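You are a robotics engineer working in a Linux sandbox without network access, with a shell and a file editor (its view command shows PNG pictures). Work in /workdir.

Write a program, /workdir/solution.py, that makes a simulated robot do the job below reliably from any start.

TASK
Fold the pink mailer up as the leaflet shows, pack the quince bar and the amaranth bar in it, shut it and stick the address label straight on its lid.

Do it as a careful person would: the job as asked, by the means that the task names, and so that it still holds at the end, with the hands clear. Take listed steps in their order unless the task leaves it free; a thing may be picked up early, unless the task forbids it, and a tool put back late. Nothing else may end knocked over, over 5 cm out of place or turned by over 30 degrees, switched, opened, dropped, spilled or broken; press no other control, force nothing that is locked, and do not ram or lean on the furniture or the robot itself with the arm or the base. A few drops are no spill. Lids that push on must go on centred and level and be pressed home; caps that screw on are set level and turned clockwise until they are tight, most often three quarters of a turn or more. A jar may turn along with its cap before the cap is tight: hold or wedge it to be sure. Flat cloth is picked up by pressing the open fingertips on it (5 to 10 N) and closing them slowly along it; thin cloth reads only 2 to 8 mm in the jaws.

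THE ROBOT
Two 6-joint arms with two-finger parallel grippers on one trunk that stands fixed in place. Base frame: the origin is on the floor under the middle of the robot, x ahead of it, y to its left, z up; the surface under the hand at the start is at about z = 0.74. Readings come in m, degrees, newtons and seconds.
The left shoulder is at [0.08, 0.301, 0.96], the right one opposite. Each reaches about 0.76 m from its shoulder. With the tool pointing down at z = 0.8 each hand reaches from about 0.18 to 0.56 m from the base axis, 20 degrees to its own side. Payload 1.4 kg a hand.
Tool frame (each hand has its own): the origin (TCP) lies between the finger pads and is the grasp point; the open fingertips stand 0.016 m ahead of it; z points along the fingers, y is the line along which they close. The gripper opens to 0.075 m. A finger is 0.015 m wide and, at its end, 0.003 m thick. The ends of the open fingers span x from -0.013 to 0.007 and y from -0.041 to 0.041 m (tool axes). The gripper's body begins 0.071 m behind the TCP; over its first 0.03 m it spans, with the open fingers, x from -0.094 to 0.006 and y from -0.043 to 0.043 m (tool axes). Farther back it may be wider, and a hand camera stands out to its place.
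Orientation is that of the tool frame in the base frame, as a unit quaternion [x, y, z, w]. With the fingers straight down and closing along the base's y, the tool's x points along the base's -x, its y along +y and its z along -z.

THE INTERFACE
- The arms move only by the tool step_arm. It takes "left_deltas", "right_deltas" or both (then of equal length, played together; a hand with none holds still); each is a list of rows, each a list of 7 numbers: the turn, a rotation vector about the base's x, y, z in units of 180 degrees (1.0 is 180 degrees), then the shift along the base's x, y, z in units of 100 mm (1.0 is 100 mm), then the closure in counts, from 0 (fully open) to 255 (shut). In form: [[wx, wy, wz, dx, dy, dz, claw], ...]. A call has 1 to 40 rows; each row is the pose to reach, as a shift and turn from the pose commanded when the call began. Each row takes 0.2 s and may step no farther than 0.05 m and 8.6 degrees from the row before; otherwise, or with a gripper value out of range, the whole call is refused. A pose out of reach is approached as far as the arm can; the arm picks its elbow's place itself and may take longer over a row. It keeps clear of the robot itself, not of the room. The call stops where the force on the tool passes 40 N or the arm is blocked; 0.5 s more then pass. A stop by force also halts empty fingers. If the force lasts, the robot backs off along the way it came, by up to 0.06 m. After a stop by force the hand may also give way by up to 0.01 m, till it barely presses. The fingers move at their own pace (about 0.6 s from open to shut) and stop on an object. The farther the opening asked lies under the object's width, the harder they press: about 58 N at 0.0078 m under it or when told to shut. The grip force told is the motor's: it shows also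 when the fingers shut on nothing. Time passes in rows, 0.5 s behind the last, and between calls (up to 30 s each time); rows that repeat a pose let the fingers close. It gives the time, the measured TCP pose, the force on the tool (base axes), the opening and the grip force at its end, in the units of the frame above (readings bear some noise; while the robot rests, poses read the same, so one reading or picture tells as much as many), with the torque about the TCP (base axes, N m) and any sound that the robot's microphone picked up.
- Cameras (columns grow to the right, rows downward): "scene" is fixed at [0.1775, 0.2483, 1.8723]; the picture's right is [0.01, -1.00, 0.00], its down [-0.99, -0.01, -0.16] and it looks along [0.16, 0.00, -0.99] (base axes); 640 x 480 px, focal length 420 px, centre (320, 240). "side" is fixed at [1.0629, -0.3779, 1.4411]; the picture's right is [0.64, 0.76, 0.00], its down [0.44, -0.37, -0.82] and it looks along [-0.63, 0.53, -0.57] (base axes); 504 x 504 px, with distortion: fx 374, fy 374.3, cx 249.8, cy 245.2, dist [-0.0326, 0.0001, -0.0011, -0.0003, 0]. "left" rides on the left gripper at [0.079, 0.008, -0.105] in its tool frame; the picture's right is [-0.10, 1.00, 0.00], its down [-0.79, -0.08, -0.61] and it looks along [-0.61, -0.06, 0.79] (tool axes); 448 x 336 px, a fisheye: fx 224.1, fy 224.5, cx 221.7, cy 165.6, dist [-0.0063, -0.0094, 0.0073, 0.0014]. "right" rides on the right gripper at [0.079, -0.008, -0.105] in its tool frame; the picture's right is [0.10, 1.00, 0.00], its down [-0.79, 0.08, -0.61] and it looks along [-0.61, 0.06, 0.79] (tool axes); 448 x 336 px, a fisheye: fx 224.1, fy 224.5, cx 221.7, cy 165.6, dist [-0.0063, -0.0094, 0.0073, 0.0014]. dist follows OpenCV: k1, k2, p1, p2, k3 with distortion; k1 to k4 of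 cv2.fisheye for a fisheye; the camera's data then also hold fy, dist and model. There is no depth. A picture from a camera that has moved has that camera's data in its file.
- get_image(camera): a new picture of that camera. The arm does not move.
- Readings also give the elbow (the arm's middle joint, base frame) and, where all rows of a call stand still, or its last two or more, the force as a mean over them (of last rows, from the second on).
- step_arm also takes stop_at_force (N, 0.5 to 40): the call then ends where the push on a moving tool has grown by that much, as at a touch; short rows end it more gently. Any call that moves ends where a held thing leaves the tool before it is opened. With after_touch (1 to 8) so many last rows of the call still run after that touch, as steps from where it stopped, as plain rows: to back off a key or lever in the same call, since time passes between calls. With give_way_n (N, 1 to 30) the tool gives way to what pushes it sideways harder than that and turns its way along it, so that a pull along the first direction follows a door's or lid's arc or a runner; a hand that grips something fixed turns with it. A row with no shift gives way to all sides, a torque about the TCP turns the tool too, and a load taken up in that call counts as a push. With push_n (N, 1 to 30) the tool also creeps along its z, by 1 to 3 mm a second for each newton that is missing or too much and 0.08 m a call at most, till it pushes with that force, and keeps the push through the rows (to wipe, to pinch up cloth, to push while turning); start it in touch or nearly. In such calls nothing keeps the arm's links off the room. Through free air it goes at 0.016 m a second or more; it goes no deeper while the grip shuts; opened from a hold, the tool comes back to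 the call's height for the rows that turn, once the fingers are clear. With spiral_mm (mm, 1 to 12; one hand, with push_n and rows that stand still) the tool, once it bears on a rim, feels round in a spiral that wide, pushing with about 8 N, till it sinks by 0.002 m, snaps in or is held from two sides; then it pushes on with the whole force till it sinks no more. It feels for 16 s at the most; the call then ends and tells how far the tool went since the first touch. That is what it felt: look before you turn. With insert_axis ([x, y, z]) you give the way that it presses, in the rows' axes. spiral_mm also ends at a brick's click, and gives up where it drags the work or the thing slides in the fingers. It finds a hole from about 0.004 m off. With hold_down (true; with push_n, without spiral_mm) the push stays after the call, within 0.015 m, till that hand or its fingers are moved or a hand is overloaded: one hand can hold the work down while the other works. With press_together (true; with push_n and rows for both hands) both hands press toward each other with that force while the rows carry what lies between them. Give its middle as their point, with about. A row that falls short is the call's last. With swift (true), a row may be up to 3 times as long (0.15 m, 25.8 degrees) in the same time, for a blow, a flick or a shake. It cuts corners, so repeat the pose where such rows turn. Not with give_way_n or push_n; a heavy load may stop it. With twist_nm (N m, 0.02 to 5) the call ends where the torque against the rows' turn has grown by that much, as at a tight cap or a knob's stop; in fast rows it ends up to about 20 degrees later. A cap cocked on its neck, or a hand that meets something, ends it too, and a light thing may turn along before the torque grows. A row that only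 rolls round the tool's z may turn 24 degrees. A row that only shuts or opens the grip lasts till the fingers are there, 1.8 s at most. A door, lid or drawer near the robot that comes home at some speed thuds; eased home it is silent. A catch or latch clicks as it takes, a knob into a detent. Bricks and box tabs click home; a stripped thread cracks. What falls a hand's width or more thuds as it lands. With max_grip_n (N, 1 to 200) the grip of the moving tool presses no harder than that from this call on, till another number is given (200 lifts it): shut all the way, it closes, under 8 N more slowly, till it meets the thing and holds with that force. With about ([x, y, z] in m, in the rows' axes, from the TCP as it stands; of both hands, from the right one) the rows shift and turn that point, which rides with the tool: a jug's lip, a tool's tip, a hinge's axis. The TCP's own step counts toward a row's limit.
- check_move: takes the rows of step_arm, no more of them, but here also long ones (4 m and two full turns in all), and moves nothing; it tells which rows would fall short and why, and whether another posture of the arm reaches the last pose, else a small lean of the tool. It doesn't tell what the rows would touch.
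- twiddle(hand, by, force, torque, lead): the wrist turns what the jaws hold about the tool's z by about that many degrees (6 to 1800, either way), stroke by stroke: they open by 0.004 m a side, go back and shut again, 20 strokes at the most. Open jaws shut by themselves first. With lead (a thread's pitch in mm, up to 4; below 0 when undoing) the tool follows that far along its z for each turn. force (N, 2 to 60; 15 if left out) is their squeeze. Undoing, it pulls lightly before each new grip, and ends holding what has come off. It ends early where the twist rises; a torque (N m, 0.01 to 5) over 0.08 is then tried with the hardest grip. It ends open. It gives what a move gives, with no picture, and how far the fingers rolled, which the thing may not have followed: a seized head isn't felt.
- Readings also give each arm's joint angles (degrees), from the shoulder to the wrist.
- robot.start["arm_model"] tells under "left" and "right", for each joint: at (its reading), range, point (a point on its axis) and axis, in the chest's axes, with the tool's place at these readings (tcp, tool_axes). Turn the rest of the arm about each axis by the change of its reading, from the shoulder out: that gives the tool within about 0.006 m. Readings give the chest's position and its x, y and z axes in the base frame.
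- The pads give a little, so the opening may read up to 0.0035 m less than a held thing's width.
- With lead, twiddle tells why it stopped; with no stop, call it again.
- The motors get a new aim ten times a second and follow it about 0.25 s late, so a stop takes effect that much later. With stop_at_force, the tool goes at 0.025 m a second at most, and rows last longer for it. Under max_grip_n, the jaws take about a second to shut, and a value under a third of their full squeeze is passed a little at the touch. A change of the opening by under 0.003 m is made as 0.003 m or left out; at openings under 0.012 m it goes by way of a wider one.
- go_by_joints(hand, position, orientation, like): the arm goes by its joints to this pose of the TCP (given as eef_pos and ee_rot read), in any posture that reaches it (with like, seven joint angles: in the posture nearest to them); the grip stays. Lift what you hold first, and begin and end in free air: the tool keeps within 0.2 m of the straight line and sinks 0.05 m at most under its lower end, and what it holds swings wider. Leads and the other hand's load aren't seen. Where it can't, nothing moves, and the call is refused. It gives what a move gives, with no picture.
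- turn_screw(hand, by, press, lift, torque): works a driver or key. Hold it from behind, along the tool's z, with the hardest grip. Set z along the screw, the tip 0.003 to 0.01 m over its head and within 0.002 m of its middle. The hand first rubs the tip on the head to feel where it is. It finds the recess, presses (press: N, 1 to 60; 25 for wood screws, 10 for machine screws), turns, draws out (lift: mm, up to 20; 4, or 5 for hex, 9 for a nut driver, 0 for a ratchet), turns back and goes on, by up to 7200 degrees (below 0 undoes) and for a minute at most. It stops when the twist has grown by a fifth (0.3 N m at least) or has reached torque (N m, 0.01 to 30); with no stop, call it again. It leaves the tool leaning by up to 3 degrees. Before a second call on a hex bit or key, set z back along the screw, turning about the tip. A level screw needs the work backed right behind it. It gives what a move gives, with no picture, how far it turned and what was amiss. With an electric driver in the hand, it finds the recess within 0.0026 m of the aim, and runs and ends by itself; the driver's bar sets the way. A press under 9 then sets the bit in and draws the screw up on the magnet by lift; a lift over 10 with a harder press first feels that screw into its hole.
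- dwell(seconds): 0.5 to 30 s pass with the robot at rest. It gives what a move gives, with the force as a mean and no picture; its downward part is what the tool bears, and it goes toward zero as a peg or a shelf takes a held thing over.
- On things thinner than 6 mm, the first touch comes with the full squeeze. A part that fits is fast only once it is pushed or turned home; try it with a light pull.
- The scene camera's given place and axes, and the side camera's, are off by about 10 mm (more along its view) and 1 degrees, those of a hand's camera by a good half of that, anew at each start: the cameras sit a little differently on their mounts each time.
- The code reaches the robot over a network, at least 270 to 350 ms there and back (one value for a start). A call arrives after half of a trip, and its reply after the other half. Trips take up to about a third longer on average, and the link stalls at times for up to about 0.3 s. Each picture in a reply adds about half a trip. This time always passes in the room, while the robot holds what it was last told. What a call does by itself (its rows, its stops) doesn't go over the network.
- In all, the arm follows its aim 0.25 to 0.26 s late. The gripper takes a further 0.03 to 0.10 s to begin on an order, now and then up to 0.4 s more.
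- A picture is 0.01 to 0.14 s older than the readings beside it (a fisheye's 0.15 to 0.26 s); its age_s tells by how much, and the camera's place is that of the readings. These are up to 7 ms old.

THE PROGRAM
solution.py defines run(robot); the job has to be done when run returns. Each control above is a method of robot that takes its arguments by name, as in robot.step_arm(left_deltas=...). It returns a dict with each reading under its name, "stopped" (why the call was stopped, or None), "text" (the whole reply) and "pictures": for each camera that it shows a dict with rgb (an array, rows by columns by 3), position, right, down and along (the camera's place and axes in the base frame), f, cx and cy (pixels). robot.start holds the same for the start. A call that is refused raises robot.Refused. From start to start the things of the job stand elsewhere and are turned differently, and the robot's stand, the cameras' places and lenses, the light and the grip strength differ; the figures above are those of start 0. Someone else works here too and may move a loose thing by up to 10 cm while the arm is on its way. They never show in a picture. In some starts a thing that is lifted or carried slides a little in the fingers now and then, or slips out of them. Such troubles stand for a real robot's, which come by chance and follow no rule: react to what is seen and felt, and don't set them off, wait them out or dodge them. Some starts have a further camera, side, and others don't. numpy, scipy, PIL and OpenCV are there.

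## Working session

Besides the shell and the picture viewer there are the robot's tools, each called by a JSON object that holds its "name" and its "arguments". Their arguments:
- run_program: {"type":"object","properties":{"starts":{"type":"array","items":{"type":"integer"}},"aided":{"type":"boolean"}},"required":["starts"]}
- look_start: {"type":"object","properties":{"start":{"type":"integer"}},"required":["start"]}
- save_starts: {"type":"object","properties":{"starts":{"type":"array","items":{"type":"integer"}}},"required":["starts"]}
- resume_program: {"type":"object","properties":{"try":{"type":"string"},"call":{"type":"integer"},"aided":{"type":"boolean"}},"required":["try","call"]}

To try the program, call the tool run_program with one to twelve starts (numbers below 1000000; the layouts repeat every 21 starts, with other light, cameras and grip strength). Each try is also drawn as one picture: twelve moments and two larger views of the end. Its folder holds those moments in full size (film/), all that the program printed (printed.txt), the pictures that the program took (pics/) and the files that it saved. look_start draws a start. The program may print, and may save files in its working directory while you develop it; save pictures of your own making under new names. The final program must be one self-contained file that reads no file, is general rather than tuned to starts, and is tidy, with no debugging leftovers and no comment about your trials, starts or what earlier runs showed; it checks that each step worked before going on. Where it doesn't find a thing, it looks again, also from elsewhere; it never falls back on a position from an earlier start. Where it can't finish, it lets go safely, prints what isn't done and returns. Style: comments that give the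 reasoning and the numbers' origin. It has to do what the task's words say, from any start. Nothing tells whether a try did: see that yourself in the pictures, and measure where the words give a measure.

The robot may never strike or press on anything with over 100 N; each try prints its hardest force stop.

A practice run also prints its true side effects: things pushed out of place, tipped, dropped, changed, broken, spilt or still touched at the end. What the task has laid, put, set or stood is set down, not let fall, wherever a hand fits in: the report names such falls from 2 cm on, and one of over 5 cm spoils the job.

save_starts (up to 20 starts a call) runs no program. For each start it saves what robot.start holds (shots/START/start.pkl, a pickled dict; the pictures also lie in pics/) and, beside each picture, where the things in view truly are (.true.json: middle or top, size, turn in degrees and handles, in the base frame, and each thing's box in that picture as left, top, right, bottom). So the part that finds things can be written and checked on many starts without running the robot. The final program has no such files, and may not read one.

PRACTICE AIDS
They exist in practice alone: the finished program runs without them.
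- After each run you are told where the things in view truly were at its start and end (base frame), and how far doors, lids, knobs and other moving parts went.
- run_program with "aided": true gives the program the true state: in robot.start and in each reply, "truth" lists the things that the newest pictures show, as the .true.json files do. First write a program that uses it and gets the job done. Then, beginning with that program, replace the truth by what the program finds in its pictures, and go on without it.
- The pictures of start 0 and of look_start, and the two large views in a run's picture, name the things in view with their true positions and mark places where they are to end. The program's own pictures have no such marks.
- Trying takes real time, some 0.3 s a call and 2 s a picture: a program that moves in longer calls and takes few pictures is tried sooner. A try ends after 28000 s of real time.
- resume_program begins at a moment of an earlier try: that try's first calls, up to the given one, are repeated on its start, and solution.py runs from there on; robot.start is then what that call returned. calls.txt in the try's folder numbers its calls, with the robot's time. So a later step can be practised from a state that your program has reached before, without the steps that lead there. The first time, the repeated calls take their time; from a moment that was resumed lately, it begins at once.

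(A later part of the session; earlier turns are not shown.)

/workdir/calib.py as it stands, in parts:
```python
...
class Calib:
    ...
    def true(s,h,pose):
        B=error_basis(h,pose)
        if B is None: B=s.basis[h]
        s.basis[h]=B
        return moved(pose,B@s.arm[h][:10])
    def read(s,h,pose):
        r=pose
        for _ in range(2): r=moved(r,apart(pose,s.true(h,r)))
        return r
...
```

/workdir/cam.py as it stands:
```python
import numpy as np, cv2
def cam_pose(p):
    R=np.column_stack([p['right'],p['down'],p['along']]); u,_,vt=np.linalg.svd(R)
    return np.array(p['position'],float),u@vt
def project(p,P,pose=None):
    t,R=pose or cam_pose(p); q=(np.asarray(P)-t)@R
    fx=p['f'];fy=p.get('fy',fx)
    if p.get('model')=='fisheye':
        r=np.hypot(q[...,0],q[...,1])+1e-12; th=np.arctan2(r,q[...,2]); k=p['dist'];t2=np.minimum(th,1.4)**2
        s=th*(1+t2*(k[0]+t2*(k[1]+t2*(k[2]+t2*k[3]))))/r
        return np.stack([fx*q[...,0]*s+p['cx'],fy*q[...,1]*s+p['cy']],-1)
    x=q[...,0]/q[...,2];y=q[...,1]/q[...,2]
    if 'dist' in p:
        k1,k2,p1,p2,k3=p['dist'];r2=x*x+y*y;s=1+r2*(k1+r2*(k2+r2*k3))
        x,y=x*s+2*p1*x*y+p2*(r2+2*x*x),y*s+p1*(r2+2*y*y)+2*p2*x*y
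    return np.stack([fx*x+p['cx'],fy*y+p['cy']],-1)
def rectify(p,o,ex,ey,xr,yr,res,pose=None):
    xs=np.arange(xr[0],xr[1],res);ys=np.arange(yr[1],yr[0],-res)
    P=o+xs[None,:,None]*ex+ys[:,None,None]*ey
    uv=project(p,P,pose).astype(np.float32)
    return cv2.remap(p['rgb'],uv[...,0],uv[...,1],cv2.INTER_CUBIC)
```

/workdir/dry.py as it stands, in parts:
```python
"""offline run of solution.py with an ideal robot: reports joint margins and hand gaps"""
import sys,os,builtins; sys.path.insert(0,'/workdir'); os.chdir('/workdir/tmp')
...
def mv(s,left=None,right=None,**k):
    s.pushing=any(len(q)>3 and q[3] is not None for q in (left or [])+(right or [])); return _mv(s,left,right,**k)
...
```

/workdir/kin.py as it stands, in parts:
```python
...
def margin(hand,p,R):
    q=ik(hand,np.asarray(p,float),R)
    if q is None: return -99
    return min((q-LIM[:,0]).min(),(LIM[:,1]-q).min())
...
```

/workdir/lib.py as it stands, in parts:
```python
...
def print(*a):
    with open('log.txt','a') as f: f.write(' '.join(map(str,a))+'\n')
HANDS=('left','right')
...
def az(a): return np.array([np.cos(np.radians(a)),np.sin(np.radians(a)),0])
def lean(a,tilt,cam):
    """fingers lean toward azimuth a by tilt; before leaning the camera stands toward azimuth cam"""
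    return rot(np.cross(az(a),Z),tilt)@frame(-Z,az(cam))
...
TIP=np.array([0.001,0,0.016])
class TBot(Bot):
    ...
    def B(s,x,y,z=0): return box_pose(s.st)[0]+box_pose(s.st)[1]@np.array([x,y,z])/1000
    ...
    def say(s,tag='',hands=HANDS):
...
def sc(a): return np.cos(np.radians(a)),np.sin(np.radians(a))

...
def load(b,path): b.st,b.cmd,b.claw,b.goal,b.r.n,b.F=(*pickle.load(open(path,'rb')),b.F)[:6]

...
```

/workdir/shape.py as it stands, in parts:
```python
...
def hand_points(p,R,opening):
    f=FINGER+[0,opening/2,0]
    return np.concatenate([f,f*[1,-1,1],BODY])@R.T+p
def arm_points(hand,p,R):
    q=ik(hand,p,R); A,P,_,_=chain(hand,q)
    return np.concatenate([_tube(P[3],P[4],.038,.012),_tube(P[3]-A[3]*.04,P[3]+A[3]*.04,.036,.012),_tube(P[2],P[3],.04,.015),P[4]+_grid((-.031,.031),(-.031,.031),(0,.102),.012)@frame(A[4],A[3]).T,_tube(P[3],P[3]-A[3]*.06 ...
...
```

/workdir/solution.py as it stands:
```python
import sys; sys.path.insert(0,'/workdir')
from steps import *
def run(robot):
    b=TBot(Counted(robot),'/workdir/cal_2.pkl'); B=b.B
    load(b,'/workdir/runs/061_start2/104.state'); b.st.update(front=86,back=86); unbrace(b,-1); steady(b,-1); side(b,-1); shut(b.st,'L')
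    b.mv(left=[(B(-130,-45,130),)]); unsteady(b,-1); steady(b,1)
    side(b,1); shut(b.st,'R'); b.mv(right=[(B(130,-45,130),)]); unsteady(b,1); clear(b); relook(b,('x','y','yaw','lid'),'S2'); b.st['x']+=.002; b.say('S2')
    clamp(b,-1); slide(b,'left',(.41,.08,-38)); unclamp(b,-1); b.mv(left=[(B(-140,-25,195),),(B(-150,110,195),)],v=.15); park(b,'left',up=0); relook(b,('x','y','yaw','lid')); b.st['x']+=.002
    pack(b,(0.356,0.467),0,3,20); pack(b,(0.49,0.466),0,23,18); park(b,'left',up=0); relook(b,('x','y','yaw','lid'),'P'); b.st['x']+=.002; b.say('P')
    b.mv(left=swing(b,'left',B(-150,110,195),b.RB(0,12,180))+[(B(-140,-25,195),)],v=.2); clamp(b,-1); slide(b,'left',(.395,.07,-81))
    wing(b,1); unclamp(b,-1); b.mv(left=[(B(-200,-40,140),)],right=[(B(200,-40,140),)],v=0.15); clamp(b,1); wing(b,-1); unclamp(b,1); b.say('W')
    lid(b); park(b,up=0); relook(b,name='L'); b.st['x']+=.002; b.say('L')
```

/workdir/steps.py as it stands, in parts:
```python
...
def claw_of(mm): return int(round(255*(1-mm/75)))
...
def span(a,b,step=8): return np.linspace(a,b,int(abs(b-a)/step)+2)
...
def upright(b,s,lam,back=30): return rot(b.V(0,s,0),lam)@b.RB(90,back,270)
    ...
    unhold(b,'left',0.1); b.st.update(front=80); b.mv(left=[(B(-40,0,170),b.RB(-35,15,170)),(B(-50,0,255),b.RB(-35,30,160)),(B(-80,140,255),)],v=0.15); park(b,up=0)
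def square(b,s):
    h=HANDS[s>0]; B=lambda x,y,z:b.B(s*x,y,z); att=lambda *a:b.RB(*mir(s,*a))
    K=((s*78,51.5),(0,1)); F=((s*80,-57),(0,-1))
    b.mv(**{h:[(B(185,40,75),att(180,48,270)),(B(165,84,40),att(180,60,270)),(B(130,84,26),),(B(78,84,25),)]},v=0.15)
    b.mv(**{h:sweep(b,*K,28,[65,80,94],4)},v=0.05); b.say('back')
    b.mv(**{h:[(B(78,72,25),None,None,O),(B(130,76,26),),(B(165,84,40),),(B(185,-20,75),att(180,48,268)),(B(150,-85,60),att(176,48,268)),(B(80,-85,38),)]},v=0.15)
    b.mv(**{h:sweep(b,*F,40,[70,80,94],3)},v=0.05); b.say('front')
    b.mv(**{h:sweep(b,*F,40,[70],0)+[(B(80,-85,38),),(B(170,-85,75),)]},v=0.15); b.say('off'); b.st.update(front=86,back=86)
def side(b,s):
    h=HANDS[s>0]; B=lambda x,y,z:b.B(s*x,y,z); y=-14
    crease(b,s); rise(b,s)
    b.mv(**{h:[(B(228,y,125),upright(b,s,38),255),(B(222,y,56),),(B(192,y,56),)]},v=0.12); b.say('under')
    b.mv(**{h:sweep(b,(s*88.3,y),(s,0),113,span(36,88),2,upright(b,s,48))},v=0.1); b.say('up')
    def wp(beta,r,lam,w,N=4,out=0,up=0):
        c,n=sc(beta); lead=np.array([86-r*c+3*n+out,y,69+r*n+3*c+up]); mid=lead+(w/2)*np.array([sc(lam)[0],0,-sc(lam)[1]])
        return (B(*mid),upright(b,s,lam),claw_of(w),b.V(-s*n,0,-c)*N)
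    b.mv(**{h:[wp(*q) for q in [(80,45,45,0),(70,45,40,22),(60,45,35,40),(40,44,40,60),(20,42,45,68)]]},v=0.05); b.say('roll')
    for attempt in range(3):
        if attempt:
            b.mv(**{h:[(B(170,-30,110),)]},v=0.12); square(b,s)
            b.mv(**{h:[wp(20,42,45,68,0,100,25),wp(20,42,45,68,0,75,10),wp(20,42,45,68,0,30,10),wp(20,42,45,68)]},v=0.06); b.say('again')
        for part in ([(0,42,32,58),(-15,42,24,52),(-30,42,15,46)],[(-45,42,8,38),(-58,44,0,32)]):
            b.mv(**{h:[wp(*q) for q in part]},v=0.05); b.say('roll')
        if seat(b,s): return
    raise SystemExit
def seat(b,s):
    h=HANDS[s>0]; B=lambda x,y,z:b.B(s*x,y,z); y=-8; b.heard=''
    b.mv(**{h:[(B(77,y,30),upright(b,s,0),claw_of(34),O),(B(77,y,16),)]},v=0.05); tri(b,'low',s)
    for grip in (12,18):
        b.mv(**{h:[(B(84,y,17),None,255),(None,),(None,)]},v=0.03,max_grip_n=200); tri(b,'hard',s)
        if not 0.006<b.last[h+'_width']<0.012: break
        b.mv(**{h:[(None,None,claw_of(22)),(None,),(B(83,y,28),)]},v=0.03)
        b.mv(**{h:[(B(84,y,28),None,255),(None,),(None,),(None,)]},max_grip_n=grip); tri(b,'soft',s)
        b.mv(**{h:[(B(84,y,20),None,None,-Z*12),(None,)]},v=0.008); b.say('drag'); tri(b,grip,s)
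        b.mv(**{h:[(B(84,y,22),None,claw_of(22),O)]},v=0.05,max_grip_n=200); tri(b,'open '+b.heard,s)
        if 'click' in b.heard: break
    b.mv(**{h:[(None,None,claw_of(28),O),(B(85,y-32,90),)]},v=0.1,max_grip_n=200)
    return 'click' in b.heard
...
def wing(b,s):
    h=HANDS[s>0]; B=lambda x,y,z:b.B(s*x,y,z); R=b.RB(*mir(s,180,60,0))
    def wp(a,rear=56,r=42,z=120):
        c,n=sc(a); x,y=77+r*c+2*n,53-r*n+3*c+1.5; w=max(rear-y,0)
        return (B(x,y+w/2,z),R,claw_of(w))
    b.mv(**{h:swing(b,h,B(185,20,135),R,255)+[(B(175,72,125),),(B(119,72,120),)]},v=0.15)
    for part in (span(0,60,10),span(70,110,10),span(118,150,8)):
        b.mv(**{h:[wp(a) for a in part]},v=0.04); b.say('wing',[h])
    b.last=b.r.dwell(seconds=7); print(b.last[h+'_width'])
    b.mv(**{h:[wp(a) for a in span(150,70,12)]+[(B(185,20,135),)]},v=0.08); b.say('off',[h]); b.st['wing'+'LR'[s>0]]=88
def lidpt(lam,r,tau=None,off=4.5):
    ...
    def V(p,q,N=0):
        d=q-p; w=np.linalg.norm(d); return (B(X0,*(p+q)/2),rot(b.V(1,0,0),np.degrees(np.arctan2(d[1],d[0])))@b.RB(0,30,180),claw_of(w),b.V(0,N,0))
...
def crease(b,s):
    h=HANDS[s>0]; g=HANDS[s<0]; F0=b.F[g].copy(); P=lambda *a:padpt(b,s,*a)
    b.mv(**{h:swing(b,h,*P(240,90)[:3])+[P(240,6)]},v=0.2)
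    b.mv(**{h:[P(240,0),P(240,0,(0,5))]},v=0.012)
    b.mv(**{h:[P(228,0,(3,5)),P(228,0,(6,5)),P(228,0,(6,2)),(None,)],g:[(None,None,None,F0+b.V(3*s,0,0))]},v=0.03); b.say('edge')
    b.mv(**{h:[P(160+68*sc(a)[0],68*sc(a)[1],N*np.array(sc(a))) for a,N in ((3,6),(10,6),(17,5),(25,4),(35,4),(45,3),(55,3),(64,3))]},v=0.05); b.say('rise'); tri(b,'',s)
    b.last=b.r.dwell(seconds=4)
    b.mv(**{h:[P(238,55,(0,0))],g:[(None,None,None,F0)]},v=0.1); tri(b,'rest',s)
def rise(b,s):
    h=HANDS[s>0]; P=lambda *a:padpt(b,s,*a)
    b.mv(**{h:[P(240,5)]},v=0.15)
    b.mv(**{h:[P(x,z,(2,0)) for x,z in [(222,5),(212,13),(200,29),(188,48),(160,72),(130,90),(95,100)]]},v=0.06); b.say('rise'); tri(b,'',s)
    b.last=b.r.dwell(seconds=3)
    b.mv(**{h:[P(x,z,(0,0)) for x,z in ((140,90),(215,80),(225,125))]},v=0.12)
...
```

```bash
cd /workdir; python - <<'E'
s=open('steps.py').read()
s=s.replace("(B(222,y,56),),(B(192,y,56),)]},v=0.12); b.say('under')","(B(222,y,52),),(B(185,y,48),upright(b,s,48))]},v=0.12); b.say('under')")
s=s.replace("113,span(36,88),2,upright(b,s,48))","82,span(36,98),2)")
s=s.replace("[(80,45,45,0),(70,45,40,22),(60,45,35,40),(40,44,40,60),(20,42,45,68)]","[(45,22,48,0),(45,26,35,30),(35,34,38,52),(20,42,45,68)]")
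s=s.replace("""    b.mv(**{h:[(B(78,72,25),None,None,O),(B(130,76,26),),(B(165,84,40),),(B(185,-20,75),att(180,48,268)),(B(150,-85,60),att(176,48,268)),(B(80,-85,38),)]},v=0.15)
""","""    b.mv(**{h:[(B(78,72,25),None,None,O),(B(130,76,26),),(B(165,84,40),),(B(185,40,85),att(180,48,268))]},v=0.15)
    if not front: return
    b.mv(**{h:[(B(185,-20,75),),(B(150,-85,60),att(176,48,268)),(B(80,-85,38),)]},v=0.15)
""").replace("def square(b,s):","def square(b,s,front=True):").replace("v=0.12); square(b,s)\n","v=0.12); square(b,s,False)\n")
open('steps.py','w').write(s)
s=open('solution.py').read()
a=s.index("    load(b,"); e=s.index("    side(b,1)")
s=s[:a]+"    load(b,'/workdir/runs/066_start2/133.state')\n"+s[e:]
open('solution.py','w').write(s)
E
python dry.py | grep -E "margin|slab" | cut -c1-120; python tmp/low.py
```

```text
  near {'left slab': (np.float64(0.17), 6, 9)}
12 [ 0.323 -0.26 ] 14 ['3under']
```

{"name": "resume_program", "arguments": {"try": "066_start2", "call": 133, "aided": true}}

```text
start 2: the program ran to its end; ended at 490 s after 38 calls; force stops 7, the hardest at 48 N; side effects: dulces box front is still touched; dulces box right roll is still touched; dulces box right inner is still touched; picture: runs/067_start2/film.png
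truly, at the start (base frame, m): pink mailer middle [0.375, -0.019, 0.741], turned -68.0 degrees; quince bar middle [0.354, 0.323, 0.75], turned 17.0 degrees; pink mailer inside top [0.378, -0.018, 0.743], turned -68.0 degrees; amaranth bar middle [0.543, 0.259, 0.749], turned -116.0 degrees; address label middle [0.458, -0.297, 0.815], turned -123.0 degrees; pink mailer front wall middle [0.296, -0.051, 0.741], turned to 0.0 degrees (shut 90.0, open 0.0); pink mailer right front ear middle [0.337, -0.15, 0.741], turned to -0.0 degrees (shut 90.0, open 0.0); pink mailer left inner wall middle [0.301, 0.163, 0.741], turned to -0.0 degrees (shut 90.0, open 0.0); pink mailer left wall top middle [0.315, 0.129, 0.741], turned to -0.0 degrees (shut 90.0, open 0.0); pink mailer right outer wall middle [0.421, -0.133, 0.741], turned to -0.0 degrees (shut 90.0, open 0.0); pink mailer left outer wall middle [0.329, 0.094, 0.741], turned to -0.0 degrees (shut 90.0, open 0.0); pink mailer right wall top middle [0.435, -0.167, 0.741], turned to -0.0 degrees (shut 90.0, open 0.0); pink mailer left back ear middle [0.412, 0.112, 0.741], turned to 0.0 degrees (shut 90.0, open 0.0); pink mailer left front ear middle [0.256, 0.049, 0.741], turned to -0.0 degrees (shut 90.0, open 0.0); pink mailer right inner wall middle [0.448, -0.201, 0.741], turned to -0.0 degrees (shut 90.0, open 0.0); pink mailer right back ear middle [0.493, -0.088, 0.741], turned to 0.0 degrees (shut 90.0, open 0.0)
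truly, at the end (base frame, m): pink mailer middle [0.388, 0.091, 0.775], turned -90.0 degrees; quince bar middle [0.356, 0.467, 0.75], turned 0.0 degrees; pink mailer inside top [0.392, 0.092, 0.777], turned -90.0 degrees; amaranth bar middle [0.49, 0.466, 0.749], turned -180.0 degrees; address label middle [0.458, -0.297, 0.815], turned -123.0 degrees; pink mailer right front ear middle [0.359, 0.02, 0.833], turned to 87.0 degrees (shut 90.0, open 0.0); pink mailer right inner wall middle [0.386, 0.012, 0.87], turned to 122.4 degrees (shut 90.0, open 0.0); pink mailer right outer wall middle [0.387, -0.005, 0.836], turned to 48.7 degrees (shut 90.0, open 0.0); pink mailer right wall top middle [0.386, -0.019, 0.871], turned to -3.7 degrees (shut 90.0, open 0.0); pink mailer left front ear middle [0.359, 0.182, 0.777], turned to 89.5 degrees (shut 90.0, open 0.0); pink mailer front wall middle [0.336, 0.102, 0.806], turned to 91.1 degrees (shut 90.0, open 0.0); pink mailer right back ear middle [0.415, 0.021, 0.835], turned to 87.8 degrees (shut 90.0, open 0.0); pink mailer left wall top middle [0.386, 0.194, 0.812], turned to 83.1 degrees (shut 90.0, open 0.0); pink mailer left inner wall middle [0.387, 0.18, 0.782], turned to 96.2 degrees (shut 90.0, open 0.0); pink mailer left outer wall middle [0.387, 0.186, 0.778], turned to 89.6 degrees (shut 90.0, open 0.0); pink mailer right lid wing middle [0.436, 0.034, 0.921], turned to -0.5 degrees (shut 90.0, open 0.0)
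truly, parts that move: pink mailer front wall turns from 90 (shut) to 0 (open) degrees: 0 at the start, 0 to 91.2 on the way, 91.1 at the end; pink mailer right front ear turns from 90 (shut) to 0 (open) degrees: -0 at the start, -0 to 135.8 on the way, 87 at the end; pink mailer left inner wall turns from 90 (shut) to 0 (open) degrees: -0 at the start, -0 to 107.6 on the way, 96.2 at the end; pink mailer left wall top turns from 90 (shut) to 0 (open) degrees: -0 at the start, -0 to 98 on the way, 83.1 at the end; pink mailer right outer wall turns from 90 (shut) to 0 (open) degrees: -0 at the start, -0 to 86 on the way, 48.7 at the end; pink mailer left outer wall turns from 90 (shut) to 0 (open) degrees: -0 at the start, -0 to 90.1 on the way, 89.6 at the end; pink mailer right wall top turns from 90 (shut) to 0 (open) degrees: -0 at the start, -28.3 to 91.5 on the way, -3.7 at the end; pink mailer left back ear turns from 90 (shut) to 0 (open) degrees: 0 at the start, 0 to 90.7 on the way, 89.5 at the end
```

```bash
cd /workdir; cat $(ls -d runs/* | tail -1)/log.txt | cut -c1-150 | head -24
```

```text
#136 edge l -37,-54,49 r 196,-31,8 Lfear=90 front=90 Lwall top=82 Linner=97 Louter=90 Lbear=89 Rfear=86 back=88 
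#137 rise l -36,-54,49 r 173,-33,66 e13,-3,0 Rinner=15 Rwall top=29 Router=6 
    [6.4, 29.1, 15.0] 90.1 88.5 0.0605 1.8
   rest [-0.0, 11.0, -1.4] 90.1 88.5 0.0601 0.1
#141 rise l -38,-54,48 r 63,-28,111 e-2,2,6 Rinner=10 Rwall top=71 
    [None, 70.7, 10.1] 90.1 None 0.0601 0.3
#144 under l -37,-54,48 r 187,-12,51 Rinner=1 Rwall top=39 Router=24 
#145 up l -37,-54,48 r 81,-13,89 e0,1,5 Rwall top=50 Router=86 Rfear=89 Rbear=96 
#146 roll l -38,-54,48 r 57,-2,97 e-15,12,35 Rinner=14 Rwall top=92 Rfear=105 Router=74 Rbear=102 
#147 roll l -38,-53,48 r 45,8,73 e-25,22,28 Rinner=31 Rwall top=79 Rbear=122 Router=79 Rfear=89 box off 1,5 yaw 0 tilt 0
#148 roll l -38,-53,48 r 51,8,59 e-26,22,26 Rinner=37 Rwall top=74 Rbear=125 box off 1,5 yaw 0 tilt 0
  stopped: stopped in row 4 (right hand): the force on the tool passed its limit at 46 N (the readings are from after the stop); the commanded pose is
   low [78.7, 59.7, 55.7] 90.0 None 0.034 0.1
   hard [84.8, 22.5, 97.6] 89.9 91.2 0.0 44.8
  stopped: stopped in row 13 (right hand): the force on the tool passed its limit at 40 N (the readings are from after the stop); the commanded pose i
#154 back l -34,-59,51 e4,-7,1 r 79,45,27 e1,-9,-3 Rbear=94 Router=43 Rinner=53 Rwall top=50 box off 7,-6 yaw -2 tilt 0
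#156 again l -34,-58,50 e4,-6,0 r 78,-17,53 e7,-3,-10 Rinner=69 Router=61 box off 4,-4 yaw -1 tilt 0
#157 roll l -44,-51,50 e-6,1,0 r 66,-9,54 e-4,5,9 Rinner=123 Rwall top=-8 Rfear=117 Router=70 Rbear=125 box off -8,6 yaw 2 tilt 2
  stopped: stopped in row 2 (right hand): the force on the tool passed its limit at 45 N (the readings are from after the stop); the commanded pose is
#158 roll l -47,-50,49 e-9,2,-1 r 61,-5,59 Rinner=129 Rwall top=-15 Rfear=89 Router=75 Rbear=134 box off -10,6 yaw 2 tilt 0
  stopped: stopped in row 5 (right hand): the force on the tool passed its limit at 48 N (the readings are from after the stop); the commanded pose is
   low [78.8, -11.2, 123.8] 90.1 None 0.0607 59.3
  stopped: stopped in row 10 (right hand): the force on the tool passed its limit at 46 N (the readings are from after the stop); the commanded pose i
   hard [78.5, -28.3, 139.0] 89.7 None 0.0594 54.1
```

```bash
cd /workdir; python - <<'E'
s=open('steps.py').read()
a=s.index("def side(b,s):"); e=s.index("def seat(b,s):")
s=s[:a]+'''def side(b,s):
    h=HANDS[s>0]; B=lambda x,y,z:b.B(s*x,y,z); y=-14
    def lead(x,z,lam,w,F=(0,0)): return (B(x+w/2*sc(lam)[0],y,z-w/2*sc(lam)[1]),upright(b,s,lam),claw_of(w),b.V(-s*F[0],0,-F[1]))
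    def wp(beta,r,lam,w,N=4):
        c,n=sc(beta); return lead(86-r*c+3*n,69+r*n+3*c,lam,w,(N*n,N*c))
    for attempt in range(4):
        if attempt: b.mv(**{h:[(B(190,-30,115),)]},v=0.12); square(b,s,False); b.mv(**{h:[(B(215,0,115),)]},v=0.12)
        if attempt%2==0: crease(b,s); rise(b,s)
        b.mv(**{h:[lead(228,120,36,0),lead(220,54,36,0),lead(185,48,48,0)]},v=0.12); b.say('under')
        for part in ([lead(x,z,lam,w,(1,0)) for x,z,lam,w in ((165,52,48,0),(150,64,48,15),(132,76,48,35),(110,82,50,50),(85,84,50,50))],[lead(62,84,50,52,(3,1)),wp(20,42,45,68)],
                     [wp(*q) for q in [(0,42,32,58),(-15,42,24,52),(-30,42,15,46)]],[wp(*q) for q in [(-45,42,8,38),(-58,44,0,32)]]):
            if not b.mv(**{h:part},v=0.06): raise SystemExit
            b.say('roll')
        if seat(b,s): return
    raise SystemExit
'''+s[e:]
open('steps.py','w').write(s)
E
python dry.py | grep -E "margin|slab|hands" | cut -c1-120; python tmp/low.py
```

```text
  near {'left slab': (np.float64(0.17), 6, 9)}
12 [ 0.323 -0.26 ] 13 ['3under']
```

{"name": "resume_program", "arguments": {"try": "066_start2", "call": 133, "aided": true}}

```text
start 2: the program ran to its end; ended at 631 s after 78 calls; force stops 0; side effects: dulces box lid is still touched; dulces box right roll is still touched; dulces box right dust is still touched; picture: runs/068_start2/film.png
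truly, at the start (base frame, m): pink mailer middle [0.375, -0.019, 0.741], turned -68.0 degrees; quince bar middle [0.354, 0.323, 0.75], turned 17.0 degrees; pink mailer inside top [0.378, -0.018, 0.743], turned -68.0 degrees; amaranth bar middle [0.543, 0.259, 0.749], turned -116.0 degrees; address label middle [0.458, -0.297, 0.815], turned -123.0 degrees; pink mailer front wall middle [0.296, -0.051, 0.741], turned to 0.0 degrees (shut 90.0, open 0.0); pink mailer right front ear middle [0.337, -0.15, 0.741], turned to -0.0 degrees (shut 90.0, open 0.0); pink mailer left inner wall middle [0.301, 0.163, 0.741], turned to -0.0 degrees (shut 90.0, open 0.0); pink mailer left wall top middle [0.315, 0.129, 0.741], turned to -0.0 degrees (shut 90.0, open 0.0); pink mailer right outer wall middle [0.421, -0.133, 0.741], turned to -0.0 degrees (shut 90.0, open 0.0); pink mailer left outer wall middle [0.329, 0.094, 0.741], turned to -0.0 degrees (shut 90.0, open 0.0); pink mailer right wall top middle [0.435, -0.167, 0.741], turned to -0.0 degrees (shut 90.0, open 0.0); pink mailer left back ear middle [0.412, 0.112, 0.741], turned to 0.0 degrees (shut 90.0, open 0.0); pink mailer left front ear middle [0.256, 0.049, 0.741], turned to -0.0 degrees (shut 90.0, open 0.0); pink mailer right inner wall middle [0.448, -0.201, 0.741], turned to -0.0 degrees (shut 90.0, open 0.0); pink mailer right back ear middle [0.493, -0.088, 0.741], turned to 0.0 degrees (shut 90.0, open 0.0)
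truly, at the end (base frame, m): pink mailer middle [0.355, 0.06, 0.741], turned -56.0 degrees; quince bar middle [0.347, 0.064, 0.753], turned -55.0 degrees; pink mailer inside top [0.358, 0.062, 0.743], turned -56.0 degrees; amaranth bar middle [0.348, 0.062, 0.772], turned 125.0 degrees; address label middle [0.458, -0.297, 0.815], turned -123.0 degrees; pink mailer right wall top middle [0.402, -0.01, 0.809], turned to 94.6 degrees (shut 90.0, open 0.0); pink mailer right lid wing middle [0.405, -0.002, 0.845], turned to 84.5 degrees (shut 90.0, open 0.0); pink mailer lid middle [0.38, 0.077, 0.855], turned to 22.1 degrees (shut 90.0, open 0.0); pink mailer right outer wall middle [0.404, -0.013, 0.776], turned to 90.3 degrees (shut 90.0, open 0.0); pink mailer right inner wall middle [0.4, -0.008, 0.776], turned to 84.8 degrees (shut 90.0, open 0.0); pink mailer right front ear middle [0.378, -0.027, 0.774], turned to 89.8 degrees (shut 90.0, open 0.0); pink mailer right back ear middle [0.425, 0.005, 0.774], turned to 90.0 degrees (shut 90.0, open 0.0); pink mailer back wall middle [0.397, 0.088, 0.776], turned to 91.1 degrees (shut 90.0, open 0.0); pink mailer tuck flap middle [0.353, 0.059, 0.929], turned to 0.4 degrees (shut 90.0, open 0.0); pink mailer front wall middle [0.312, 0.031, 0.775], turned to 89.5 degrees (shut 90.0, open 0.0); pink mailer left lid wing middle [0.318, 0.129, 0.845], turned to 87.9 degrees (shut 90.0, open 0.0)
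truly, parts that move: pink mailer front wall turns from 90 (shut) to 0 (open) degrees: 0 at the start, 0 to 90.3 on the way, 89.5 at the end; pink mailer right front ear turns from 90 (shut) to 0 (open) degrees: -0 at the start, -0 to 90 on the way, 89.8 at the end; pink mailer left inner wall turns from 90 (shut) to 0 (open) degrees: -0 at the start, -0 to 97.9 on the way, 96.6 at the end; pink mailer left wall top turns from 90 (shut) to 0 (open) degrees: -0 at the start, -0 to 82.9 on the way, 82.8 at the end; pink mailer right outer wall turns from 90 (shut) to 0 (open) degrees: -0 at the start, -0 to 90.4 on the way, 90.3 at the end; pink mailer left outer wall turns from 90 (shut) to 0 (open) degrees: -0 at the start, -0 to 90.3 on the way, 89.6 at the end; pink mailer right wall top turns from 90 (shut) to 0 (open) degrees: -0 at the start, -0 to 99 on the way, 94.6 at the end; pink mailer left back ear turns from 90 (shut) to 0 (open) degrees: 0 at the start, 0 to 0 on the way, 0 at the end
```

```bash
cd /workdir; cat $(ls -d runs/* | tail -1)/log.txt | cut -c1-150 | tail -n +7
```

```text
#144 under l -37,-54,48 r 187,-12,50 Rinner=5 Rwall top=32 Router=27 
#145 roll l -37,-54,48 r 101,-14,69 e0,0,5 Rwall top=40 Router=86 Rfear=89 
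#146 roll l -37,-54,48 r 77,-16,60 e6,-2,-2 Rwall top=68 Router=90 Rinner=12 
#147 roll l -37,-54,48 r 79,-17,43 e8,-3,-2 Rwall top=99 Rinner=34 
#148 roll l -37,-54,48 r 85,-16,32 e9,-2,-1 Rinner=62 Rbear=92 
   low [89.0, 98.0, 57.0] 90.1 88.6 0.0351 0.2
   hard [90.0, 68.5, 111.6] 89.6 88.3 0.0083 59.3
   soft [90.1, 70.0, 110.0] 89.8 88.4 0.0086 27.9
#153 drag l -37,-55,48 r 89,-10,23 e5,-2,3 Rinner=107 Rwall top=73 
   12 [90.3, 72.9, 107.3] 89.8 88.4 0.0088 28.1
   open  [89.7, 79.8, 99.5] 90.0 88.4 0.022 0.1
   hard [90.1, 80.4, 100.0] 90.0 88.5 0.0085 59.2
   soft [90.1, 81.2, 99.1] 90.1 89.3 0.0088 28.7
#158 drag l -37,-55,48 r 89,-9,24 e5,-1,4 Rinner=99 Rwall top=82 
   18 [90.3, 81.8, 98.6] 90.0 89.3 0.0088 28.4
   open click [89.6, 82.7, 96.6] 90.1 89.3 0.022 0.1
#165 look x=387 y=101 yaw=-91 lid=1 218 0.45 T ([0.39, 0.101], -91.0, 0)
#165 S2 
#167 clamp l -83,-29,50 
0.0086
#168 carried l -86,-27,52 
#172 look x=408 y=79 yaw=-38 lid=0 213 0.32 T ([0.411, 0.079], -38.0, 0)
grip 0.0459 16.7
#176 over l -1,-4,30 Rbear=90 
#177 down l -1,-5,9 
[-3.   1.5  2.1]
#178 out l -149,109,194 
[('quince bar', array([-7., -3., 13.]), -38.0, 0), ('amaranth bar', array([-174.,  355.,    9.]), -180.0, 0)]
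grip 0.0455 15.7
#182 over l 0,-5,49 
#183 down l 0,-5,30 
[ 0.5 -0.6  0.8]
#184 out l -151,109,193 
[('quince bar', array([-7., -3., 13.]), -38.0, 0), ('amaranth bar', array([-4., -3., 32.]), 141.0, 0)]
#186 look x=408 y=79 yaw=-38 lid=-1 202 0.3 T ([0.411, 0.078], -38.0, 0)
#186 P 
#189 clamp l -86,-28,51 
0.0086
#190 carried l -86,-28,51 
#192 wing r 106,45,120 e7,7,0 Rwing=24 lid=9 
#193 wing r 71,34,119 e7,-1,-1 Rwing=101 lid=0 
#194 wing r 47,40,120 e6,-3,0 Rwing=143 
0.0247
#196 off r 188,20,137 Rwing=85 
#200 clamp l -200,-41,140 r 87,-27,53 
0.0086
#202 wing l -103,45,117 e-4,7,-3 Lwing=28 
#203 wing l -66,31,118 Lwing=110 
#204 wing l -43,40,119 Lwing=148 
0.025
#206 off l -184,19,135 Lwing=88 
#207 W l -184,19,135 r 103,-52,131 
#209 rim l 29,84,160 r 88,-7,68 e5,-7,-5 Rwall top=94 Rinner=85 
[ 0.3 -0.3 19.4]
#210 lid l 33,24,133 e5,13,6 r 88,-8,68 e5,-8,-5 lid=22 back=91 
#211 lid l 29,14,90 e1,20,0 r 84,-13,69 e1,-13,-4 box off 4,-41 yaw 25 tilt 0
```

```bash
cd /workdir; python - <<'E'
s=open('steps.py').read()
s=s.replace("""    def wp(a,rear=56,r=42,z=120):
        c,n=sc(a);""","""    def wp(a,rear=56,z=120):
        r=np.interp(a,(110,150),(42,50)); c,n=sc(a);""").replace("span(118,150,8)","span(118,154,8)").replace("span(150,70,12)","span(154,70,12)")
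open('steps.py','w').write(s)
s=open('solution.py').read()
a=s.index("    load(b,"); e=s.index("    wing(b,1)")
s=s[:a]+"    load(b,'/workdir/runs/068_start2/190.state')\n"+s[e:]
open('solution.py','w').write(s)
E
python dry.py | grep -E "margin|slab|hands" | cut -c1-120; python - <<'E'
import json
d=json.load(open('/workdir/shots/2/pics/000_scene.true.json')); d=d if isinstance(d,list) else d.get('things',d)
print([t for t in d if 'label' in t['name'] or 'feed' in t['name']])
E
```

```text
  near {'left slab': (np.float64(0.17), 6, 9)}
[{'name': 'address label', 'centre': [0.458, -0.297, 0.815], 'size': [0.056, 0.08, 0.0], 'yaw': -123.0, 'tilt': 0, 'foot_top_z': [0.815, 0.816], 'box': [487, 217, 522, 253]}]
```

{"name": "resume_program", "arguments": {"try": "068_start2", "call": 190, "aided": true}}

```text
start 2: the program ran to its end; ended at 555 s after 2 calls; force stops 0; side effects: dulces alegria was dropped, not set down; amaranth bar was let fall 7 cm into its place; picture: runs/069_start2/film.png
truly, at the start (base frame, m): pink mailer middle [0.375, -0.019, 0.741], turned -68.0 degrees; quince bar middle [0.354, 0.323, 0.75], turned 17.0 degrees; pink mailer inside top [0.378, -0.018, 0.743], turned -68.0 degrees; amaranth bar middle [0.543, 0.259, 0.749], turned -116.0 degrees; address label middle [0.458, -0.297, 0.815], turned -123.0 degrees; pink mailer front wall middle [0.296, -0.051, 0.741], turned to 0.0 degrees (shut 90.0, open 0.0); pink mailer right front ear middle [0.337, -0.15, 0.741], turned to -0.0 degrees (shut 90.0, open 0.0); pink mailer left inner wall middle [0.301, 0.163, 0.741], turned to -0.0 degrees (shut 90.0, open 0.0); pink mailer left wall top middle [0.315, 0.129, 0.741], turned to -0.0 degrees (shut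 90.0, open 0.0); pink mailer right outer wall middle [0.421, -0.133, 0.741], turned to -0.0 degrees (shut 90.0, open 0.0); pink mailer left outer wall middle [0.329, 0.094, 0.741], turned to -0.0 degrees (shut 90.0, open 0.0); pink mailer right wall top middle [0.435, -0.167, 0.741], turned to -0.0 degrees (shut 90.0, open 0.0); pink mailer left back ear middle [0.412, 0.112, 0.741], turned to 0.0 degrees (shut 90.0, open 0.0); pink mailer left front ear middle [0.256, 0.049, 0.741], turned to -0.0 degrees (shut 90.0, open 0.0); pink mailer right inner wall middle [0.448, -0.201, 0.741], turned to -0.0 degrees (shut 90.0, open 0.0); pink mailer right back ear middle [0.493, -0.088, 0.741], turned to 0.0 degrees (shut 90.0, open 0.0)
truly, at the end (base frame, m): pink mailer middle [0.411, 0.078, 0.741], turned -38.0 degrees; quince bar middle [0.403, 0.081, 0.753], turned -38.0 degrees; pink mailer inside top [0.413, 0.082, 0.743], turned -38.0 degrees; amaranth bar middle [0.512, 0.458, 0.749], turned 177.0 degrees; address label middle [0.458, -0.297, 0.815], turned -123.0 degrees; pink mailer right wall top middle [0.478, 0.026, 0.81], turned to 82.7 degrees (shut 90.0, open 0.0); pink mailer right front ear middle [0.46, 0.003, 0.774], turned to 89.4 degrees (shut 90.0, open 0.0); pink mailer right inner wall middle [0.475, 0.028, 0.777], turned to 96.6 degrees (shut 90.0, open 0.0); pink mailer right outer wall middle [0.481, 0.024, 0.776], turned to 89.6 degrees (shut 90.0, open 0.0); pink mailer right lid wing middle [0.525, 0.059, 0.859], turned to -0.5 degrees (shut 90.0, open 0.0); pink mailer right back ear middle [0.496, 0.049, 0.774], turned to 89.5 degrees (shut 90.0, open 0.0); pink mailer front wall middle [0.379, 0.038, 0.775], turned to 89.1 degrees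 (shut 90.0, open 0.0); pink mailer lid middle [0.445, 0.121, 0.859], turned to -1.0 degrees (shut 90.0, open 0.0); pink mailer tuck flap middle [0.446, 0.123, 0.94], turned to 0.4 degrees (shut 90.0, open 0.0); pink mailer back wall middle [0.443, 0.119, 0.776], turned to 89.0 degrees (shut 90.0, open 0.0); pink mailer left wall top middle [0.344, 0.131, 0.81], turned to 82.4 degrees (shut 90.0, open 0.0)
truly, parts that move: pink mailer front wall turns from 90 (shut) to 0 (open) degrees: 0 at the start, 0 to 90.3 on the way, 89.1 at the end; pink mailer right front ear turns from 90 (shut) to 0 (open) degrees: -0 at the start, -0 to 90 on the way, 89.4 at the end; pink mailer left inner wall turns from 90 (shut) to 0 (open) degrees: -0 at the start, -0 to 97.9 on the way, 96.9 at the end; pink mailer left wall top turns from 90 (shut) to 0 (open) degrees: -0 at the start, -0 to 82.5 on the way, 82.4 at the end; pink mailer right outer wall turns from 90 (shut) to 0 (open) degrees: -0 at the start, -0 to 90.4 on the way, 89.6 at the end; pink mailer left outer wall turns from 90 (shut) to 0 (open) degrees: -0 at the start, -0 to 90.1 on the way, 89.6 at the end; pink mailer right wall top turns from 90 (shut) to 0 (open) degrees: -0 at the start, -0 to 99 on the way, 82.7 at the end; pink mailer left back ear turns from 90 (shut) to 0 (open) degrees: 0 at the start, 0 to 0 on the way, 0 at the end
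```

```bash
cd /workdir; sed -i "s#load(b,'/workdir/runs/068_start2/190.state')#load(b,'/workdir/runs/068_start2/189.state'); slide(b,'left',(.395,.07,-81))#" solution.py; cat runs/069_start2/log.txt | cut -c1-200; sed -n 178,184p runs/069_start2/calls.txt | cut -c1-220
```

```text
#192 wing r 101,34,120 Rwall top=83 Rfear=89 Rinner=97 Router=90 Rbear=90 front=89 back=89 Lwall top=82 box off -5,17 yaw 43 tilt 0
178 512.4 s step_arm
179 515.5 s step_arm
180 516.9 s step_arm
181 521.1 s step_arm
182 524.5 s step_arm
183 526.3 s step_arm
184 530.8 s step_arm
```

{"name": "resume_program", "arguments": {"try": "068_start2", "call": 189, "aided": true}}

```text
start 2: the program ran to its end; ended at 688 s after 43 calls; force stops 0; side effects: none; picture: runs/070_start2/film.png
truly, at the start (base frame, m): pink mailer middle [0.375, -0.019, 0.741], turned -68.0 degrees; quince bar middle [0.354, 0.323, 0.75], turned 17.0 degrees; pink mailer inside top [0.378, -0.018, 0.743], turned -68.0 degrees; amaranth bar middle [0.543, 0.259, 0.749], turned -116.0 degrees; address label middle [0.458, -0.297, 0.815], turned -123.0 degrees; pink mailer front wall middle [0.296, -0.051, 0.741], turned to 0.0 degrees (shut 90.0, open 0.0); pink mailer right front ear middle [0.337, -0.15, 0.741], turned to -0.0 degrees (shut 90.0, open 0.0); pink mailer left inner wall middle [0.301, 0.163, 0.741], turned to -0.0 degrees (shut 90.0, open 0.0); pink mailer left wall top middle [0.315, 0.129, 0.741], turned to -0.0 degrees (shut 90.0, open 0.0); pink mailer right outer wall middle [0.421, -0.133, 0.741], turned to -0.0 degrees (shut 90.0, open 0.0); pink mailer left outer wall middle [0.329, 0.094, 0.741], turned to -0.0 degrees (shut 90.0, open 0.0); pink mailer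 right wall top middle [0.435, -0.167, 0.741], turned to -0.0 degrees (shut 90.0, open 0.0); pink mailer left back ear middle [0.412, 0.112, 0.741], turned to 0.0 degrees (shut 90.0, open 0.0); pink mailer left front ear middle [0.256, 0.049, 0.741], turned to -0.0 degrees (shut 90.0, open 0.0); pink mailer right inner wall middle [0.448, -0.201, 0.741], turned to -0.0 degrees (shut 90.0, open 0.0); pink mailer right back ear middle [0.493, -0.088, 0.741], turned to 0.0 degrees (shut 90.0, open 0.0)
truly, at the end (base frame, m): pink mailer middle [0.399, 0.067, 0.741], turned -82.0 degrees; quince bar middle [0.395, 0.075, 0.753], turned -82.0 degrees; amaranth bar middle [0.395, 0.072, 0.772], turned 98.0 degrees; address label middle [0.458, -0.297, 0.815], turned -123.0 degrees; label feeder middle [0.494, -0.321, 0.777], turned -123.0 degrees; pink mailer left wall top middle [0.386, 0.151, 0.81], turned to 83.3 degrees (shut 90.0, open 0.0); pink mailer left outer wall middle [0.386, 0.155, 0.776], turned to 89.6 degrees (shut 90.0, open 0.0); pink mailer left inner wall middle [0.387, 0.147, 0.777], turned to 96.1 degrees (shut 90.0, open 0.0); pink mailer left lid wing middle [0.39, 0.143, 0.782], turned to 90.7 degrees (shut 90.0, open 0.0)
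truly, parts that move: pink mailer front wall turns from 90 (shut) to 0 (open) degrees: 0 at the start, 0 to 91.2 on the way, 89.3 at the end; pink mailer right front ear turns from 90 (shut) to 0 (open) degrees: -0 at the start, -0 to 90 on the way, 89.5 at the end; pink mailer left inner wall turns from 90 (shut) to 0 (open) degrees: -0 at the start, -0 to 97.9 on the way, 96.1 at the end; pink mailer left wall top turns from 90 (shut) to 0 (open) degrees: -0 at the start, -0 to 83.3 on the way, 83.3 at the end; pink mailer right outer wall turns from 90 (shut) to 0 (open) degrees: -0 at the start, -0 to 90.4 on the way, 89.6 at the end; pink mailer left outer wall turns from 90 (shut) to 0 (open) degrees: -0 at the start, -0 to 90.3 on the way, 89.6 at the end; pink mailer right wall top turns from 90 (shut) to 0 (open) degrees: -0 at the start, -0 to 99 on the way, 94.2 at the end; pink mailer left back ear turns from 90 (shut) to 0 (open) degrees: 0 at the start, 0 to 0 on the way, 0 at the end
```

```bash
cd /workdir; d=$(ls -d runs/* | tail -1); cat $d/log.txt | cut -c1-130; python - <<'E'
import sys; sys.path.insert(0,'/workdir')
import pickle,numpy as np,cv2,glob
from cam import *
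ims=[]
for i in (2,0,5):
    d=pickle.load(open(f'/workdir/shots/{i}/start.pkl','rb')); import json
    T=json.load(open(f'/workdir/shots/{i}/pics/000_scene.true.json')); T=T if isinstance(T,list) else T.get('things',T)
    c=np.array([t for t in T if t['name']=='address label'][0]['centre'])
    ims.append(rectify(d['pictures']['scene'],c,np.array([0,-1.,0]),np.array([1.,0,0]),(-.12,.18),(-.15,.15),.001))
cv2.imwrite('/workdir/tmp/a.png',np.hstack(ims)[...,::-1])
E
```

```text
#190 carried l -86,-28,51 Lwall top=83 Linner=98 Louter=90 front=89 back=89 Rinner=97 Rfear=90 Rwall top=83 Router=90 
#192 wing r 106,44,120 e7,7,0 Rwing=24 Rbear=90 lid=9 
#193 wing r 71,34,120 e7,-1,0 Rwing=101 lid=0 
#194 wing r 37,40,121 Rwing=150 
0.0266
#196 off r 187,20,137 Rwing=88 
#200 clamp l -200,-40,140 r 88,-27,53 
0.0086
#202 wing l -102,41,117 Lwing=51 
#203 wing l -65,31,118 Lwing=111 
#204 wing l -34,40,119 Lwing=153 
0.0261
#206 off l -184,20,135 Lwing=91 
#207 W l -184,20,135 r 103,-52,131 
#209 rim l 29,84,160 r 88,-6,68 e5,-6,-5 Rwall top=94 Rinner=85 
[ 0.5  0.5 17.4]
#210 lid l 31,11,127 r 88,-6,68 e5,-6,-5 lid=36 
#211 lid l 30,-8,93 r 88,-6,68 e5,-6,-5 lid=69 
#212 free l 29,-41,190 r 88,-6,68 e5,-6,-5 lid=37 
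#213 tuck l 28,-85,45 tuck flap=49 lid=86 
#214 edge l 37,-88,26 e9,4,7 tuck flap=57 
#215 edge l 34,-83,65 e6,-3,1 tuck flap=66 lid=67 
#216 edge l 33,-37,88 e5,7,7 tuck flap=112 lid=39 
#217 edge l 33,-16,88 e5,10,9 tuck flap=130 lid=33 
#219 rest l 29,-19,123 tuck flap=77 lid=41 
#220 vee l 28,-15,113 tuck flap=93 lid=50 
#221 vee l 27,-11,106 tuck flap=116 lid=54 
#222 vee l 28,-20,89 lid=67 
#223 down l 31,-35,75 r 87,-5,68 e4,-5,-5 tuck flap=101 lid=76 
#224 off l 28,-40,141 r 87,-5,68 e4,-5,-5 
#226 press l 1,-30,96 r 131,0,116 
[-0.6  0.4  2.5]
#227 press l 0,-31,82 r 131,0,116 lid=83 tuck flap=96 
[-1.8  0.6  1. ]
#228 press l 0,-32,73 r 131,0,116 lid=89 tuck flap=91 
[-0.4  0.7  3.6]
#229 press l -1,-34,67 e-1,-4,-5 r 131,0,116 lid=92 tuck flap=88 
#230 off l 0,-30,129 r 131,0,117 
#232 look x=395 y=67 yaw=-81 182 0.97 T ([0.399, 0.067], -82.0, 0)
#232 L 
```

View /workdir/tmp/a.png

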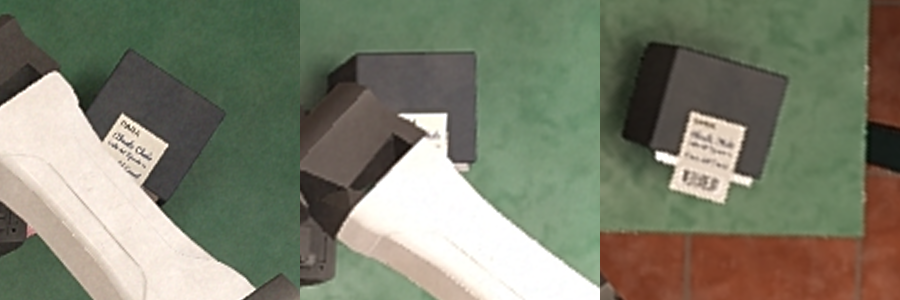

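```bash
cd /workdir; cat > tmp/t.py <<'E'
import sys; sys.path.insert(0,'/workdir')
from steps import *; import builtins,json; print=builtins.print
def truth(i):
    T=json.load(open(f'/workdir/shots/{i}/pics/000_scene.true.json')); return T if isinstance(T,list) else T.get('things',T)
for i in range(21):
    L=[t for t in truth(i) if t['name']=='address label']
    if not L: continue
    c=np.array(L[0]['centre']); a=L[0]['yaw']+90; out=[]
    for sg in (1,-1):
        ok=[]
        for t in range(10,70,5):
            R=lean(a,90-t,a+90*sg); good=True
            for back in (0,.03):
                p=c-az(a)*(.022+back)-R@TIP
                if margin('right',p,R)<5: good=False; break
                C=np.concatenate([hand_points(p,R,.02),arm_points('right',p,R)])
                if ((C[:,0]<.172)&(C[:,2]<.925)&(abs(C[:,1])<.4)).any(): good=False
            if good: ok.append(t)
        out.append((ok[0],ok[-1]) if ok else None)
    print(i,c[:2],round(a),out,end=' | ')
E
python tmp/t.py; ls runs/*/*.png | grep -v film | tail -30 | tr '\n' ' '; ls tmp/*.png
```

```text
0 [ 0.411 -0.248] 1 [(50, 65), (40, 65)] | 1 [ 0.471 -0.412] 32 [(10, 65), None] | 2 [ 0.458 -0.297] -33 [None, (10, 65)] | 3 [ 0.399 -0.388] 4 [(35, 65), (50, 65)] | 4 [ 0.48  -0.339] 27 [(10, 65), None] | 5 [ 0.401 -0.391] -15 [(45, 65), (45, 65)] | 6 [ 0.431 -0.378] 23 [(10, 65), None] | 7 [ 0.377 -0.407] 0 [(35, 65), (50, 65)] | 8 [ 0.388 -0.357] 11 [(40, 65), (50, 65)] | 9 [ 0.381 -0.34 ] -6 [(50, 65), (55, 65)] | 10 [ 0.314 -0.318] -15 [None, None] | 11 [ 0.458 -0.371] -14 [(35, 65), (30, 65)] | 12 [ 0.323 -0.26 ] 0 [None, None] | 13 [ 0.418 -0.44 ] -10 [(35, 65), (40, 65)] | 14 [ 0.373 -0.31 ] 0 [(55, 65), (55, 65)] | 15 [ 0.321 -0.318] 6 [None, None] | 16 [ 0.531 -0.43 ] -12 [(20, 65), (25, 65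)] | 17 [ 0.459 -0.403] 10 [(15, 65), (35, 35)] | 18 [ 0.39  -0.404] -36 [(50, 65), (35, 65)] | 19 [ 0.419 -0.313] -27 [None, (30, 65)] | 20 [ 0.467 -0.393] -31 [(30, 65), (20, 65)] | runs/032_start2/s0.png runs/032_start2/s1.png runs/035_start2/V.png runs/036_start2/A.png runs/037_start2/r.png runs/041_start2/S2.png runs/043_start2/S2.png runs/047_start2/end.png runs/047_start2/in.png runs/047_start2/ins.png runs/047_start2/off.png runs/053_start2/end.png runs/053_start2/in.png runs/053_start2/ins.png runs/053_start2/off.png runs/054_start2/in.png runs/054_start2/ins.png runs/054_start2/off.png runs/055_start2/in.png runs/055_start2/ins.png runs/055_start2/off.png runs/056_start2/end.png runs/056_start2/in.png runs/056_start2/off.png runs/058_start2/l.png runs/063_start2/l17.png runs/063_start2/l3.png runs/068_start2/P.png runs/068_start2/S2.png runs/070_start2/L.png tmp/a.png
tmp/leaf.png
tmp/m.png
tmp/sc0.png
tmp/sc1.png
tmp/sc2.png
tmp/sc3.png
tmp/side.png
```

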